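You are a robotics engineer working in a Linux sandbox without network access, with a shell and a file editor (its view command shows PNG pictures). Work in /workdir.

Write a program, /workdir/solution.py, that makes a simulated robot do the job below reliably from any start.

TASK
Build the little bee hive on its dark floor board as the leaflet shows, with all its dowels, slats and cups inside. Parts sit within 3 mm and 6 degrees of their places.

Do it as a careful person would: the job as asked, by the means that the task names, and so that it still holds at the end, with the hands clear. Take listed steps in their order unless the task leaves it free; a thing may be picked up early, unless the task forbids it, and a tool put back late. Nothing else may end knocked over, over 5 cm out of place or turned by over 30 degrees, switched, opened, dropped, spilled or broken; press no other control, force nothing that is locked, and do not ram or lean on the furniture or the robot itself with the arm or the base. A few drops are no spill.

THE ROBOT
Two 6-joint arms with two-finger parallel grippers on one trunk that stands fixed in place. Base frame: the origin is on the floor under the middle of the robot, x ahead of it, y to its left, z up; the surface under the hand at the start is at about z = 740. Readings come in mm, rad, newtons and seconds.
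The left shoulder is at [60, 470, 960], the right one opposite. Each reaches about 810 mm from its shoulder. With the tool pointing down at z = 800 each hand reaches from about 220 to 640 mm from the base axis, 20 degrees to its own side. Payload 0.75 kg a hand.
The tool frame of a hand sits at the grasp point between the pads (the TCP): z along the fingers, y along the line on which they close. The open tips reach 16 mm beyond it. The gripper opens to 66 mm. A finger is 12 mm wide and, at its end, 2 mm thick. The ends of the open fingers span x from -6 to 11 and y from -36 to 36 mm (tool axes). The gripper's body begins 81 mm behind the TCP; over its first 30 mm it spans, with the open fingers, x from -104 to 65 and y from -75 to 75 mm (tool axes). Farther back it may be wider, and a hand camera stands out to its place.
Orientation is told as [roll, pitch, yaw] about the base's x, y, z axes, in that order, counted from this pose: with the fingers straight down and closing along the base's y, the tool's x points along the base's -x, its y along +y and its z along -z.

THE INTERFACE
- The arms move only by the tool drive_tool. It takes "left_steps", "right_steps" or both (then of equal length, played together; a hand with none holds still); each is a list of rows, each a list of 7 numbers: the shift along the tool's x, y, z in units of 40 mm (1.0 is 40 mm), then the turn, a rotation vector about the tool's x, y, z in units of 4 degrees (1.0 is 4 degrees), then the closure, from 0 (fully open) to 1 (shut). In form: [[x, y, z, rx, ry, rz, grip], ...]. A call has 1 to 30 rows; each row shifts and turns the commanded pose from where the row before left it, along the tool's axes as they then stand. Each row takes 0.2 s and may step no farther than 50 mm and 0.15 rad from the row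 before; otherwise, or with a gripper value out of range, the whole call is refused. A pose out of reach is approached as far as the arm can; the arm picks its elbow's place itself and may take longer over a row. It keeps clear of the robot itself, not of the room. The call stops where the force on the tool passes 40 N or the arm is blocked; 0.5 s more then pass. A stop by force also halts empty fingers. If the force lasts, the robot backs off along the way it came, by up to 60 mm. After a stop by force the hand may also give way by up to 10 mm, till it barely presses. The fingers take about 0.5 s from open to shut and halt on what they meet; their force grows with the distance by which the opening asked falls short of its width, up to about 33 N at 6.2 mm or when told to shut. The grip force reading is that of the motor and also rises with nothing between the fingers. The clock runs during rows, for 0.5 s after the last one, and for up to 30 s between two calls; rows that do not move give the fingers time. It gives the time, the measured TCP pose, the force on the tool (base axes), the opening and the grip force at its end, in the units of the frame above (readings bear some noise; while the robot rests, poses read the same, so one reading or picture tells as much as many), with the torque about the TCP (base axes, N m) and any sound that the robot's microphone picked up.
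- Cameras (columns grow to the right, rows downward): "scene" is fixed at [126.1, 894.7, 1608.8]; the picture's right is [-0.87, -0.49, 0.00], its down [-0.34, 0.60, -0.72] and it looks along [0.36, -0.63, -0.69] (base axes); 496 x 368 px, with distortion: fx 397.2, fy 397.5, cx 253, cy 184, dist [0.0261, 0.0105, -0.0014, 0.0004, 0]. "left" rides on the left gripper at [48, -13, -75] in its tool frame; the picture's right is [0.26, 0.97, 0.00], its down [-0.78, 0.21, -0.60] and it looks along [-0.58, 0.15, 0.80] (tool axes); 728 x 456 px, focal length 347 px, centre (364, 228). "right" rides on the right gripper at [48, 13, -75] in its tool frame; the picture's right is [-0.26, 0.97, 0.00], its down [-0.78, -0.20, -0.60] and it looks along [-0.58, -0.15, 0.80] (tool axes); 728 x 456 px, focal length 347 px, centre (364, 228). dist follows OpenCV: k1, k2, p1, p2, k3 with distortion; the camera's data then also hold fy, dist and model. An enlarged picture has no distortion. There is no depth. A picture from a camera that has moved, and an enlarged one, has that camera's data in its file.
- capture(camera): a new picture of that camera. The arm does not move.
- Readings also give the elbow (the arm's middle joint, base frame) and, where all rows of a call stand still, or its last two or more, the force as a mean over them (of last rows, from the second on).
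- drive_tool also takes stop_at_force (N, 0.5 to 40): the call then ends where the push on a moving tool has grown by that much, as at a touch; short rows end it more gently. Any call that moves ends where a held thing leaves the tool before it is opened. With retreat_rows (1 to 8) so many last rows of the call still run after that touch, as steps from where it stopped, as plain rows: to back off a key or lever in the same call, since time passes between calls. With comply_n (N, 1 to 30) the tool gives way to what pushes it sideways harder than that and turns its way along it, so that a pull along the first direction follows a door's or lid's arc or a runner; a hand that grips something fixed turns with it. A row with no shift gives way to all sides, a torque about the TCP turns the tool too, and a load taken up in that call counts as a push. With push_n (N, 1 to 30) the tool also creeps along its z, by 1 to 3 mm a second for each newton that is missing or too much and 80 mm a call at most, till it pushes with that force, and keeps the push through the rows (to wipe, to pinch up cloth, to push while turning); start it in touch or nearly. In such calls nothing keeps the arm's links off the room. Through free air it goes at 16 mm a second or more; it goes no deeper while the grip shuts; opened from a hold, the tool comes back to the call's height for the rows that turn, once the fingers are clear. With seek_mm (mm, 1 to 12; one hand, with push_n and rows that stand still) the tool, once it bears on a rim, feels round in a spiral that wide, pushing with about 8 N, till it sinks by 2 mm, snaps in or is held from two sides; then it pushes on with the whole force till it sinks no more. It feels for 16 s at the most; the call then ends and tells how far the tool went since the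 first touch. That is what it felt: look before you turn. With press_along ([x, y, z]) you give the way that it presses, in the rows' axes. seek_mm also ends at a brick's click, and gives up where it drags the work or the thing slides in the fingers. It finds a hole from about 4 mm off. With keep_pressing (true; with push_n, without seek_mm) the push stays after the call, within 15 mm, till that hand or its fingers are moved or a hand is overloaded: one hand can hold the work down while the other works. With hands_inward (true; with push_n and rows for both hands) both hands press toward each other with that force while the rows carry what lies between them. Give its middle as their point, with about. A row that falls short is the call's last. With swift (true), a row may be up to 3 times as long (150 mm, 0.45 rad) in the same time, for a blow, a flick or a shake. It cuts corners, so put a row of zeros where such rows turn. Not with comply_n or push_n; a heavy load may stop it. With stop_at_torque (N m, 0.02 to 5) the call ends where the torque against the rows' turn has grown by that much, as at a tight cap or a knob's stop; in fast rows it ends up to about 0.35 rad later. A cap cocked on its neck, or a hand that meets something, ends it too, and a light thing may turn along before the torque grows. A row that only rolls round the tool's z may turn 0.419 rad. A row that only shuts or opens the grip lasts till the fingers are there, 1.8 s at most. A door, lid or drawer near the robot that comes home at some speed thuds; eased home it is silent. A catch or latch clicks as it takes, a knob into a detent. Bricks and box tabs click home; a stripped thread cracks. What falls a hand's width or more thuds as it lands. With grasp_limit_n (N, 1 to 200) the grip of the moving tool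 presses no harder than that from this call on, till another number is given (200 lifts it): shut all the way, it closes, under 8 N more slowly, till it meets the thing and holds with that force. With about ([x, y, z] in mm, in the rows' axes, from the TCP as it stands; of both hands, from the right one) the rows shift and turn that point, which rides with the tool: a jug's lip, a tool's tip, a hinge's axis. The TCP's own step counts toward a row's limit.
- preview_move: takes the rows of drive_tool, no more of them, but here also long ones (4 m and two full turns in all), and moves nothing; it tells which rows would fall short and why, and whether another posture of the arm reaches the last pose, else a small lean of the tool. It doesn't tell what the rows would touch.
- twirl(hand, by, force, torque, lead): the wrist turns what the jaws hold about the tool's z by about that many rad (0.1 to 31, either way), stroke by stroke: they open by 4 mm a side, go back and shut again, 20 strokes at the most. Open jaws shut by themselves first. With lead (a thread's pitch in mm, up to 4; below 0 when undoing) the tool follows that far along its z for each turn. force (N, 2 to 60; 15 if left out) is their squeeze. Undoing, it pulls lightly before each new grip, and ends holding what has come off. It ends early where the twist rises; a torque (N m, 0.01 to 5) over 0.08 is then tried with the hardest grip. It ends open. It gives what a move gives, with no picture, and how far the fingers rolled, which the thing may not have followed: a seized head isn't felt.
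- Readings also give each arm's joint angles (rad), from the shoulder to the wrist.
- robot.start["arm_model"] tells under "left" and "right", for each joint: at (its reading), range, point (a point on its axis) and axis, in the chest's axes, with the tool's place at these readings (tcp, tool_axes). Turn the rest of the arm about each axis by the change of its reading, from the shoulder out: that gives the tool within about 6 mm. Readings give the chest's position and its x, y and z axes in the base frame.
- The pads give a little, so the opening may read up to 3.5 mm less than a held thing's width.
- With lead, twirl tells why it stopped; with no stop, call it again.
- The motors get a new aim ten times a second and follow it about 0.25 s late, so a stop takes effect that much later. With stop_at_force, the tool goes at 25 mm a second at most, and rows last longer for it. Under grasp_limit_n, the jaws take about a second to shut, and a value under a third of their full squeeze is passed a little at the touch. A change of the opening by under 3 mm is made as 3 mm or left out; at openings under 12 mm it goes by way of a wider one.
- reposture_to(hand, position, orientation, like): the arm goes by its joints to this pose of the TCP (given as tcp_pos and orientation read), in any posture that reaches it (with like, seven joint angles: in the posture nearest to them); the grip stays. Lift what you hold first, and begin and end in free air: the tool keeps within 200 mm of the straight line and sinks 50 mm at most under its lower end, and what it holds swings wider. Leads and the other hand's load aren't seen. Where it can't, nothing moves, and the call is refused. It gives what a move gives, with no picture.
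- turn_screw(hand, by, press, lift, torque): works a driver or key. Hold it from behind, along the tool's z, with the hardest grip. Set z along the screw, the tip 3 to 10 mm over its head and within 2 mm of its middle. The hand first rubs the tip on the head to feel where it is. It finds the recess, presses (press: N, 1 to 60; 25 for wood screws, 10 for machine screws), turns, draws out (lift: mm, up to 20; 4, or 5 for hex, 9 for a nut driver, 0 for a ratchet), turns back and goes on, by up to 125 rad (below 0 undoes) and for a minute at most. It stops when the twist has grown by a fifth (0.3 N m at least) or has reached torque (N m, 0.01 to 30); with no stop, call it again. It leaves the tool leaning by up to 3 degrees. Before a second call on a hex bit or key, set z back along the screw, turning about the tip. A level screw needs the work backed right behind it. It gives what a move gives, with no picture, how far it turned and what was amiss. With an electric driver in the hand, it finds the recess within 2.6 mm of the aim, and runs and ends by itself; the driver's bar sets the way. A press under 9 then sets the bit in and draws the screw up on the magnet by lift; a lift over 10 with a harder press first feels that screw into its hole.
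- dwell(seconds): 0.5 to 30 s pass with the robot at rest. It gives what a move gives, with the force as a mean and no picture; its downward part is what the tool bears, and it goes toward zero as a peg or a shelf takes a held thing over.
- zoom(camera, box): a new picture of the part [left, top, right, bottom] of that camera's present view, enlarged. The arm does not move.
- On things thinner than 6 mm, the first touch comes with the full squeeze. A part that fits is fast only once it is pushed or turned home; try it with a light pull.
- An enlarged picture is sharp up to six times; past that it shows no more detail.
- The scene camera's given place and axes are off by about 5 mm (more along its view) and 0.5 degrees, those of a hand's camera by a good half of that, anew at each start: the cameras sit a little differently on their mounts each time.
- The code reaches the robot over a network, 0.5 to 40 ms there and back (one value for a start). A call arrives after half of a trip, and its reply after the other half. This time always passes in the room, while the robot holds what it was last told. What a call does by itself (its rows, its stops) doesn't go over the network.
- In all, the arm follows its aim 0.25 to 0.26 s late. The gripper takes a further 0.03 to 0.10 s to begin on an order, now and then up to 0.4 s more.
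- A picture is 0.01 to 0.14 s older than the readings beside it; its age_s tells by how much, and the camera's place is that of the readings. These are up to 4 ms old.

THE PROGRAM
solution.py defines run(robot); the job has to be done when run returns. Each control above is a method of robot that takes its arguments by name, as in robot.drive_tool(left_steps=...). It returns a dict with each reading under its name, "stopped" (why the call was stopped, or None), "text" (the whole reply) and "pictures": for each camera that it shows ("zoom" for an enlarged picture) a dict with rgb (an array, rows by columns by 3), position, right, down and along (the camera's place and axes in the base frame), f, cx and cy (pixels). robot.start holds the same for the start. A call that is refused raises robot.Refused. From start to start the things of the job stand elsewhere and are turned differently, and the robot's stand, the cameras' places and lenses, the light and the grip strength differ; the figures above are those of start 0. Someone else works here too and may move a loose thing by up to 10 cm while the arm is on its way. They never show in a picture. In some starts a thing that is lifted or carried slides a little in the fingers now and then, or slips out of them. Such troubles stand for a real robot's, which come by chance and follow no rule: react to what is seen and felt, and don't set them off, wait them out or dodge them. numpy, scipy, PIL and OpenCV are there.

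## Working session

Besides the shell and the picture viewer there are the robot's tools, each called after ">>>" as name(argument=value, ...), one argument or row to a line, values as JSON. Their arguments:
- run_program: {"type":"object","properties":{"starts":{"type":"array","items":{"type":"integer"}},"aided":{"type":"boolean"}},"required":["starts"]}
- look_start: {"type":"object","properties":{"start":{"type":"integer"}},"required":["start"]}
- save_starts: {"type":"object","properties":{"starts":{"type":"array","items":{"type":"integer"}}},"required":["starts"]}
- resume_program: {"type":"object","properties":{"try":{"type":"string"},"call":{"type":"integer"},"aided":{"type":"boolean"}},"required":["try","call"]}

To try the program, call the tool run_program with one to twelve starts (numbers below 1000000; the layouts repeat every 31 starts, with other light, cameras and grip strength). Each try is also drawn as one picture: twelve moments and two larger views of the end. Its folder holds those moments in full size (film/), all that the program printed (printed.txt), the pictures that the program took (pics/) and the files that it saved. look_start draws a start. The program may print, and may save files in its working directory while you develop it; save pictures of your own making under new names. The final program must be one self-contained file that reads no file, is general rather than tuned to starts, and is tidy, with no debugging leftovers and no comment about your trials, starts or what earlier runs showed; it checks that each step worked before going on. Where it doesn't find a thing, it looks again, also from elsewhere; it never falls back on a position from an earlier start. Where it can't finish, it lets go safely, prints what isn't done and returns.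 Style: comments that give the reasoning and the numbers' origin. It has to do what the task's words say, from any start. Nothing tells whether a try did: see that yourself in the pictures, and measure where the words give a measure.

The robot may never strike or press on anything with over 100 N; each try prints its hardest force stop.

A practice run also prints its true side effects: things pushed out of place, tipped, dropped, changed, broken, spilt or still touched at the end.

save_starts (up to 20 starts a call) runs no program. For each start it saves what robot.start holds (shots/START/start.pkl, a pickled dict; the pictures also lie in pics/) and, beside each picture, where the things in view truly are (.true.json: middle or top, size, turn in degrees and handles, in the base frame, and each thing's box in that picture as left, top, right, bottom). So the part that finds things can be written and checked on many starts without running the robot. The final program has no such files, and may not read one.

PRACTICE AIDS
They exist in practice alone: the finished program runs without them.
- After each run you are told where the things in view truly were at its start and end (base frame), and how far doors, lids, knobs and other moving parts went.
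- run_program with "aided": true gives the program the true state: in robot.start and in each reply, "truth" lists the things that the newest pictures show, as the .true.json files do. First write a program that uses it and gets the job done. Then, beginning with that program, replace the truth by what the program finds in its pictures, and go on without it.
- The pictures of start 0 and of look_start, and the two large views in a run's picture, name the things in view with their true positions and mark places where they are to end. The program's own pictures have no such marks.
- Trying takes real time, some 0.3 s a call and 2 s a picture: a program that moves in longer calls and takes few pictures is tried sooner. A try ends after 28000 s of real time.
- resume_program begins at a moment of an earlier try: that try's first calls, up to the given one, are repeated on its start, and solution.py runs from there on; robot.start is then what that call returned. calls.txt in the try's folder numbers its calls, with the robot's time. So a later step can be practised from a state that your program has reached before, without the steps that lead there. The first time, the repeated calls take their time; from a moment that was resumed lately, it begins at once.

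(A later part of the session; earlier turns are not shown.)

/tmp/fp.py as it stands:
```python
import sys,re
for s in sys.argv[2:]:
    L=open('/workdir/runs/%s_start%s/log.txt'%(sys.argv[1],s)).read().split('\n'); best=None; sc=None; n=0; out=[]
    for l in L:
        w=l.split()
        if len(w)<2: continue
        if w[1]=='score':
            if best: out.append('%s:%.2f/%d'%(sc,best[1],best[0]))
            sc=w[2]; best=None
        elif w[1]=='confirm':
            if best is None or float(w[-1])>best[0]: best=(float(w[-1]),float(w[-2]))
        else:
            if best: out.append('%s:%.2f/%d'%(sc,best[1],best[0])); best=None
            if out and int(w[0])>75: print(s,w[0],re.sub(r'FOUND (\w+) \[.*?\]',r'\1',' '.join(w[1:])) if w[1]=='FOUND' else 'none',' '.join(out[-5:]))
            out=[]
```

>>> run_program(
  starts=[127,25,200,201,202,203,204,205,206,207,208,209],
)

```text
start 127: the program ran to its end; ended at 1314 s after 823 calls; force stops 0; side effects: none; picture: runs/040_start127/film.png
truly, at the start (base frame, mm): nest box middle [611.0, 231.0, 770.0], turned -5.0 degrees; brood box middle [569.0, 453.0, 765.0], turned 158.0 degrees; honey box middle [582.0, -188.0, 762.0], turned -94.0 degrees; hive lid middle [626.0, -420.0, 759.0], turned -67.0 degrees; hive dowel middle [327.0, 343.0, 755.0], turned -167.0 degrees; hive dowel middle [357.0, 340.0, 755.0], turned 132.0 degrees; hive dowel middle [413.0, 98.0, 755.0], turned 21.0 degrees; hive dowel middle [425.0, 424.0, 755.0], turned 41.0 degrees; hive dowel middle [336.0, 262.0, 755.0], turned 129.0 degrees; hive dowel middle [311.0, -75.0, 755.0], turned 179.0 degrees; entrance plate middle [409.0, 353.0, 765.0], turned 0.0 degrees; bamboo slat middle [408.0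, -148.0, 756.0], turned -105.0 degrees; bamboo slat middle [397.0, -188.0, 756.0], turned -105.0 degrees; bamboo slat middle [386.0, -228.0, 756.0], turned -105.0 degrees; feeder cup middle [461.0, -415.0, 753.0], turned 97.0 degrees; feeder cup middle [465.0, -319.0, 753.0], turned 55.0 degrees
truly, at the end (base frame, mm): nest box middle [544.0, 19.0, 800.0], turned -91.0 degrees; brood box middle [549.0, 20.0, 855.0], turned -90.0 degrees; honey box middle [549.0, 20.0, 902.0], turned -90.0 degrees; hive lid middle [549.0, 20.0, 939.0], turned -90.0 degrees; entrance plate middle [458.0, 21.0, 799.0], turned -91.0 degrees; vent bung middle [549.0, 19.0, 941.0], turned 98.0 degrees
The hive is built.

start 25: the program ran to its end; ended at 1079 s after 720 calls; force stops 0; side effects: none; picture: runs/040_start25/film.png
truly, at the start (base frame, mm): nest box middle [562.0, 250.0, 770.0], turned -85.0 degrees; brood box middle [498.0, 512.0, 765.0], turned -132.0 degrees; honey box middle [566.0, -189.0, 762.0], turned -90.0 degrees; hive lid middle [598.0, -440.0, 759.0], turned -127.0 degrees; hive dowel middle [447.0, 262.0, 755.0], turned -51.0 degrees; hive dowel middle [278.0, 132.0, 755.0], turned 88.0 degrees; hive dowel middle [358.0, 406.0, 755.0], turned -91.0 degrees; hive dowel middle [344.0, 493.0, 755.0], turned 10.0 degrees; hive dowel middle [334.0, 22.0, 755.0], turned 62.0 degrees; entrance plate middle [342.0, 75.0, 765.0], turned -30.0 degrees; bamboo slat middle [390.0, -155.0, 756.0], turned -87.0 degrees; bamboo slat middle [393.0, -196.0, 756.0], turned -87.0 degrees; bamboo slat middle [395.0, -237.0, 756.0], turned -87.0 degrees; feeder cup middle [422.0, -332.0, 753.0], turned -150.0 degrees; feeder cup middle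 [374.0, -420.0, 753.0], turned 75.0 degrees; vent bung middle [286.0, 298.0, 754.0], turned 64.0 degrees
truly, at the end (base frame, mm): nest box middle [495.0, 19.0, 800.0], turned -91.0 degrees; brood box middle [500.0, 20.0, 855.0], turned -90.0 degrees; honey box middle [499.0, 20.0, 902.0], turned -90.0 degrees; hive lid middle [499.0, 19.0, 939.0], turned -90.0 degrees; entrance plate middle [409.0, 20.0, 799.0], turned -91.0 degrees; vent bung middle [500.0, 19.0, 941.0], turned 172.0 degrees
The hive is built.

start 200: the program ran to its end; ended at 1338 s after 821 calls; force stops 0; side effects: none; picture: runs/040_start200/film.png
truly, at the start (base frame, mm): nest box middle [612.0, 330.0, 770.0], turned -91.0 degrees; brood box middle [515.0, 593.0, 765.0], turned -66.0 degrees; honey box middle [676.0, -154.0, 762.0], turned -75.0 degrees; hive lid middle [552.0, -460.0, 759.0], turned -80.0 degrees; hive dowel middle [328.0, 76.0, 755.0], turned -25.0 degrees; hive dowel middle [569.0, 226.0, 755.0], turned -4.0 degrees; hive dowel middle [507.0, 215.0, 755.0], turned 64.0 degrees; hive dowel middle [315.0, 447.0, 755.0], turned 170.0 degrees; hive dowel middle [417.0, 29.0, 755.0], turned 142.0 degrees; entrance plate middle [332.0, 320.0, 765.0], turned 47.0 degrees; bamboo slat middle [490.0, -134.0, 756.0], turned -104.0 degrees; bamboo slat middle [480.0, -174.0, 756.0], turned -104.0 degrees; bamboo slat middle [470.0, -214.0, 756.0], turned -104.0 degrees; feeder cup middle [330.0, -322.0, 753.0], turned 135.0 degrees; feeder cup middle [355.0, -267.0, 753.0], turned 0.0 degrees; vent bung middle [392.0, 149.0, 754.0], turned 63.0 degrees
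truly, at the end (base frame, mm): nest box middle [544.0, 70.0, 800.0], turned -90.0 degrees; brood box middle [549.0, 69.0, 855.0], turned -90.0 degrees; honey box middle [548.0, 70.0, 902.0], turned -90.0 degrees; hive lid middle [549.0, 69.0, 939.0], turned -90.0 degrees; entrance plate middle [458.0, 70.0, 799.0], turned -90.0 degrees; vent bung middle [548.0, 69.0, 941.0], turned 15.0 degrees
The hive is built.

start 201: the program ran to its end; ended at 1310 s after 823 calls; force stops 0; side effects: none; picture: runs/040_start201/film.png
truly, at the start (base frame, mm): nest box middle [572.0, 182.0, 770.0], turned 8.0 degrees; brood box middle [607.0, 425.0, 765.0], turned 171.0 degrees; honey box middle [607.0, -310.0, 762.0], turned -9.0 degrees; hive lid middle [587.0, -525.0, 759.0], turned 93.0 degrees; hive dowel middle [353.0, 278.0, 755.0], turned 68.0 degrees; hive dowel middle [342.0, 161.0, 755.0], turned -24.0 degrees; hive dowel middle [325.0, 46.0, 755.0], turned -57.0 degrees; hive dowel middle [364.0, -75.0, 755.0], turned -106.0 degrees; hive dowel middle [320.0, 365.0, 755.0], turned 156.0 degrees; hive dowel middle [354.0, 367.0, 755.0], turned -145.0 degrees; entrance plate middle [383.0, 36.0, 765.0], turned 171.0 degrees; bamboo slat middle [407.0, -233.0, 756.0], turned -85.0 degrees; bamboo slat middle [411.0, -274.0, 756.0], turned -85.0 degrees; bamboo slat middle [415.0, -315.0, 756.0], turned -85.0 degrees; feeder cup middle [446.0, -463.0, 753.0], turned 53.0 degrees; feeder cup middle [378.0, -485.0, 753.0], turned -99.0 degrees
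truly, at the end (base frame, mm): nest box middle [545.0, -31.0, 800.0], turned -90.0 degrees; brood box middle [550.0, -30.0, 855.0], turned -90.0 degrees; honey box middle [550.0, -29.0, 902.0], turned -90.0 degrees; hive lid middle [550.0, -30.0, 939.0], turned 90.0 degrees; entrance plate middle [459.0, -31.0, 799.0], turned -90.0 degrees; vent bung middle [550.0, -30.0, 941.0], turned -33.0 degrees
The hive is built.

start 202: the program ran to its end; ended at 1360 s after 811 calls; force stops 0; side effects: none; picture: runs/040_start202/film.png
truly, at the start (base frame, mm): nest box middle [565.0, 316.0, 770.0], turned -1.0 degrees; brood box middle [579.0, 543.0, 765.0], turned 93.0 degrees; honey box middle [663.0, -145.0, 762.0], turned -8.0 degrees; hive lid middle [609.0, -380.0, 759.0], turned 126.0 degrees; hive dowel middle [315.0, 484.0, 755.0], turned 152.0 degrees; hive dowel middle [327.0, 343.0, 755.0], turned -17.0 degrees; hive dowel middle [385.0, 133.0, 755.0], turned -13.0 degrees; hive dowel middle [342.0, 256.0, 755.0], turned -38.0 degrees; hive dowel middle [309.0, 282.0, 755.0], turned 62.0 degrees; entrance plate middle [331.0, 200.0, 765.0], turned -147.0 degrees; bamboo slat middle [379.0, -105.0, 756.0], turned -89.0 degrees; bamboo slat middle [380.0, -147.0, 756.0], turned -89.0 degrees; bamboo slat middle [380.0, -188.0, 756.0], turned -89.0 degrees; feeder cup middle [505.0, -141.0, 753.0], turned -170.0 degrees; feeder cup middle [457.0, -290.0, 753.0], turned -163.0 degrees; vent bung middle [451.0, 422.0, 754.0], turned 151.0 degrees
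truly, at the end (base frame, mm): nest box middle [543.0, 70.0, 800.0], turned -90.0 degrees; brood box middle [549.0, 70.0, 855.0], turned -90.0 degrees; honey box middle [549.0, 71.0, 902.0], turned -90.0 degrees; hive lid middle [550.0, 70.0, 939.0], turned -90.0 degrees; entrance plate middle [457.0, 70.0, 799.0], turned -90.0 degrees; vent bung middle [551.0, 70.0, 941.0], turned 64.0 degrees
The hive is built.

start 203: the program ran to its end; ended at 1443 s after 911 calls; force stops 0; side effects: none; picture: runs/040_start203/film.png
truly, at the start (base frame, mm): nest box middle [566.0, 412.0, 770.0], turned 179.0 degrees; brood box middle [537.0, 670.0, 765.0], turned -158.0 degrees; honey box middle [547.0, -36.0, 762.0], turned -92.0 degrees; hive lid middle [579.0, -280.0, 759.0], turned 9.0 degrees; hive dowel middle [270.0, 387.0, 755.0], turned 166.0 degrees; hive dowel middle [331.0, 489.0, 755.0], turned -86.0 degrees; hive dowel middle [508.0, 293.0, 755.0], turned -156.0 degrees; hive dowel middle [656.0, 545.0, 755.0], turned -89.0 degrees; hive dowel middle [358.0, 571.0, 755.0], turned -118.0 degrees; hive dowel middle [287.0, 177.0, 755.0], turned -119.0 degrees; entrance plate middle [302.0, 314.0, 765.0], turned 117.0 degrees; bamboo slat middle [360.0, 8.0, 756.0], turned -80.0 degrees; bamboo slat middle [367.0, -33.0, 756.0], turned -80.0 degrees; bamboo slat middle [374.0, -74.0, 756.0], turned -80.0 degrees; feeder cup middle [343.0, 153.0, 753.0], turned 175.0 degrees; feeder cup middle [284.0, -158.0, 753.0], turned 158.0 degrees
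truly, at the end (base frame, mm): nest box middle [494.0, 170.0, 800.0], turned -90.0 degrees; brood box middle [499.0, 170.0, 855.0], turned -90.0 degrees; honey box middle [500.0, 171.0, 902.0], turned -90.0 degrees; hive lid middle [501.0, 171.0, 939.0], turned -90.0 degrees; entrance plate middle [408.0, 172.0, 799.0], turned -90.0 degrees; vent bung middle [501.0, 171.0, 941.0], turned -126.0 degrees
The hive is built.

start 204: the program ran to its end; ended at 1351 s after 838 calls; force stops 0; side effects: none; picture: runs/040_start204/film.png
truly, at the start (base frame, mm): nest box middle [597.0, 401.0, 770.0], turned -88.0 degrees; brood box middle [562.0, 663.0, 765.0], turned 107.0 degrees; honey box middle [591.0, -47.0, 762.0], turned 164.0 degrees; hive lid middle [705.0, -313.0, 759.0], turned 58.0 degrees; hive dowel middle [383.0, 506.0, 755.0], turned -3.0 degrees; hive dowel middle [414.0, 506.0, 755.0], turned 7.0 degrees; hive dowel middle [330.0, 428.0, 755.0], turned -103.0 degrees; hive dowel middle [503.0, 511.0, 755.0], turned 7.0 degrees; hive dowel middle [330.0, 136.0, 755.0], turned 71.0 degrees; hive dowel middle [470.0, 530.0, 755.0], turned 55.0 degrees; entrance plate middle [334.0, 239.0, 765.0], turned 71.0 degrees; bamboo slat middle [405.0, 21.0, 756.0], turned -90.0 degrees; bamboo slat middle [405.0, -20.0, 756.0], turned -90.0 degrees; bamboo slat middle [405.0, -61.0, 756.0], turned -90.0 degrees; feeder cup middle [367.0, -219.0, 753.0], turned -144.0 degrees; feeder cup middle [372.0, -118.0, 753.0], turned 106.0 degrees
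truly, at the end (base frame, mm): nest box middle [544.0, 170.0, 800.0], turned -90.0 degrees; brood box middle [550.0, 171.0, 855.0], turned -90.0 degrees; honey box middle [549.0, 171.0, 902.0], turned -90.0 degrees; hive lid middle [549.0, 171.0, 939.0], turned -90.0 degrees; entrance plate middle [457.0, 170.0, 799.0], turned -90.0 degrees; vent bung middle [550.0, 171.0, 941.0], turned 114.0 degrees
The hive is built.

start 205: the program ran to its end; ended at 1256 s after 776 calls; force stops 0; side effects: none; picture: runs/040_start205/film.png
truly, at the start (base frame, mm): nest box middle [577.0, 310.0, 770.0], turned -91.0 degrees; brood box middle [455.0, 497.0, 765.0], turned 88.0 degrees; honey box middle [611.0, -164.0, 762.0], turned -94.0 degrees; hive lid middle [570.0, -426.0, 759.0], turned 26.0 degrees; hive dowel middle [599.0, 512.0, 755.0], turned -80.0 degrees; hive dowel middle [338.0, 354.0, 755.0], turned -142.0 degrees; hive dowel middle [413.0, 393.0, 755.0], turned 6.0 degrees; hive dowel middle [351.0, 166.0, 755.0], turned 57.0 degrees; hive dowel middle [358.0, 81.0, 755.0], turned 126.0 degrees; hive dowel middle [348.0, 236.0, 755.0], turned -51.0 degrees; entrance plate middle [376.0, 34.0, 765.0], turned 16.0 degrees; bamboo slat middle [433.0, -74.0, 756.0], turned -94.0 degrees; bamboo slat middle [430.0, -116.0, 756.0], turned -94.0 degrees; bamboo slat middle [427.0, -157.0, 756.0], turned -94.0 degrees; feeder cup middle [330.0, -293.0, 753.0], turned 46.0 degrees; feeder cup middle [469.0, -248.0, 753.0], turned 115.0 degrees
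truly, at the end (base frame, mm): nest box middle [543.0, 70.0, 800.0], turned -90.0 degrees; brood box middle [548.0, 70.0, 855.0], turned -90.0 degrees; honey box middle [549.0, 71.0, 902.0], turned -90.0 degrees; hive lid middle [550.0, 70.0, 939.0], turned 90.0 degrees; entrance plate middle [457.0, 71.0, 799.0], turned -91.0 degrees; vent bung middle [550.0, 69.0, 941.0], turned 49.0 degrees
The hive is built.

start 206: the program ran to its end; ended at 1413 s after 855 calls; force stops 0; side effects: none; picture: runs/040_start206/film.png
truly, at the start (base frame, mm): nest box middle [526.0, 293.0, 770.0], turned -93.0 degrees; brood box middle [559.0, 539.0, 765.0], turned 84.0 degrees; honey box middle [623.0, -149.0, 762.0], turned -78.0 degrees; hive lid middle [594.0, -412.0, 759.0], turned 78.0 degrees; hive dowel middle [317.0, 317.0, 755.0], turned 60.0 degrees; hive dowel middle [363.0, 85.0, 755.0], turned -118.0 degrees; hive dowel middle [362.0, 150.0, 755.0], turned -3.0 degrees; hive dowel middle [385.0, 395.0, 755.0], turned 103.0 degrees; hive dowel middle [321.0, 110.0, 755.0], turned 80.0 degrees; hive dowel middle [273.0, 50.0, 755.0], turned -52.0 degrees; entrance plate middle [337.0, -2.0, 765.0], turned 71.0 degrees; bamboo slat middle [430.0, -95.0, 756.0], turned -100.0 degrees; bamboo slat middle [423.0, -136.0, 756.0], turned -100.0 degrees; bamboo slat middle [416.0, -177.0, 756.0], turned -100.0 degrees; feeder cup middle [383.0, -288.0, 753.0], turned -177.0 degrees; feeder cup middle [428.0, -353.0, 753.0], turned 139.0 degrees
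truly, at the end (base frame, mm): nest box middle [494.0, 70.0, 800.0], turned -91.0 degrees; brood box middle [499.0, 71.0, 855.0], turned -90.0 degrees; honey box middle [499.0, 70.0, 902.0], turned -90.0 degrees; hive lid middle [498.0, 70.0, 939.0], turned 90.0 degrees; entrance plate middle [408.0, 72.0, 799.0], turned -91.0 degrees; vent bung middle [499.0, 70.0, 941.0], turned -4.0 degrees
The hive is built.

start 207: the program ran to its end; ended at 1397 s after 868 calls; force stops 0; side effects: none; picture: runs/040_start207/film.png
truly, at the start (base frame, mm): nest box middle [625.0, 395.0, 770.0], turned -87.0 degrees; brood box middle [507.0, 619.0, 765.0], turned -100.0 degrees; honey box middle [652.0, -46.0, 762.0], turned -89.0 degrees; hive lid middle [483.0, -281.0, 759.0], turned -80.0 degrees; hive dowel middle [461.0, 492.0, 755.0], turned 157.0 degrees; hive dowel middle [417.0, 75.0, 755.0], turned 137.0 degrees; hive dowel middle [485.0, 346.0, 755.0], turned -23.0 degrees; hive dowel middle [505.0, 464.0, 755.0], turned -117.0 degrees; hive dowel middle [396.0, 225.0, 755.0], turned -158.0 degrees; hive dowel middle [701.0, 524.0, 755.0], turned -79.0 degrees; entrance plate middle [344.0, 582.0, 765.0], turned -94.0 degrees; bamboo slat middle [423.0, 17.0, 756.0], turned -87.0 degrees; bamboo slat middle [425.0, -24.0, 756.0], turned -87.0 degrees; bamboo slat middle [427.0, -66.0, 756.0], turned -87.0 degrees; feeder cup middle [399.0, -127.0, 753.0], turned 6.0 degrees; feeder cup middle [369.0, 93.0, 753.0], turned -20.0 degrees
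truly, at the end (base frame, mm): nest box middle [543.0, 171.0, 800.0], turned -91.0 degrees; brood box middle [548.0, 172.0, 855.0], turned -90.0 degrees; honey box middle [547.0, 170.0, 902.0], turned -91.0 degrees; hive lid middle [548.0, 170.0, 939.0], turned -91.0 degrees; entrance plate middle [456.0, 172.0, 799.0], turned -91.0 degrees; vent bung middle [549.0, 169.0, 941.0], turned -104.0 degrees
The hive is built.

start 208: the program ran to its end; ended at 1132 s after 725 calls; force stops 0; side effects: none; picture: runs/040_start208/film.png
truly, at the start (base frame, mm): nest box middle [526.0, 232.0, 770.0], turned -79.0 degrees; brood box middle [556.0, 438.0, 765.0], turned 1.0 degrees; honey box middle [552.0, -197.0, 762.0], turned -89.0 degrees; hive lid middle [414.0, -445.0, 759.0], turned 53.0 degrees; hive dowel middle [308.0, 75.0, 755.0], turned -39.0 degrees; hive dowel middle [303.0, 1.0, 755.0], turned 83.0 degrees; hive dowel middle [363.0, 74.0, 755.0], turned -14.0 degrees; hive dowel middle [344.0, 382.0, 755.0], turned 170.0 degrees; hive dowel middle [271.0, 278.0, 755.0], turned -144.0 degrees; hive dowel middle [282.0, 403.0, 755.0], turned -142.0 degrees; entrance plate middle [347.0, 513.0, 765.0], turned 39.0 degrees; bamboo slat middle [364.0, -163.0, 756.0], turned -113.0 degrees; bamboo slat middle [349.0, -202.0, 756.0], turned -113.0 degrees; bamboo slat middle [333.0, -240.0, 756.0], turned -113.0 degrees; feeder cup middle [312.0, -64.0, 753.0], turned 75.0 degrees; feeder cup middle [699.0, -228.0, 753.0], turned -76.0 degrees
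truly, at the end (base frame, mm): nest box middle [495.0, 20.0, 800.0], turned -90.0 degrees; brood box middle [499.0, 19.0, 855.0], turned -90.0 degrees; honey box middle [499.0, 21.0, 902.0], turned -90.0 degrees; hive lid middle [500.0, 20.0, 939.0], turned -90.0 degrees; entrance plate middle [409.0, 20.0, 799.0], turned -90.0 degrees; vent bung middle [500.0, 19.0, 941.0], turned 146.0 degrees
The hive is built.

start 209: the program ran to its end; ended at 1377 s after 890 calls; force stops 0; side effects: none; picture: runs/040_start209/film.png
truly, at the start (base frame, mm): nest box middle [562.0, 330.0, 770.0], turned -93.0 degrees; brood box middle [490.0, 560.0, 765.0], turned -100.0 degrees; honey box middle [606.0, -99.0, 762.0], turned -77.0 degrees; hive lid middle [501.0, -360.0, 759.0], turned -1.0 degrees; hive dowel middle [445.0, 241.0, 755.0], turned -175.0 degrees; hive dowel middle [438.0, 313.0, 755.0], turned -40.0 degrees; hive dowel middle [298.0, 301.0, 755.0], turned -141.0 degrees; hive dowel middle [286.0, 361.0, 755.0], turned -18.0 degrees; hive dowel middle [267.0, 146.0, 755.0], turned 78.0 degrees; entrance plate middle [332.0, 186.0, 765.0], turned 102.0 degrees; bamboo slat middle [341.0, -22.0, 756.0], turned -84.0 degrees; bamboo slat middle [345.0, -63.0, 756.0], turned -84.0 degrees; bamboo slat middle [350.0, -104.0, 756.0], turned -84.0 degrees; feeder cup middle [310.0, 53.0, 753.0], turned -12.0 degrees; feeder cup middle [364.0, -184.0, 753.0], turned -111.0 degrees; vent bung middle [339.0, 461.0, 754.0], turned 122.0 degrees
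truly, at the end (base frame, mm): nest box middle [494.0, 120.0, 800.0], turned -90.0 degrees; brood box middle [500.0, 120.0, 855.0], turned -90.0 degrees; honey box middle [501.0, 121.0, 902.0], turned -90.0 degrees; hive lid middle [501.0, 121.0, 939.0], turned 90.0 degrees; entrance plate middle [408.0, 121.0, 799.0], turned -91.0 degrees; vent bung middle [501.0, 121.0, 941.0], turned -96.0 degrees
The hive is built.
```

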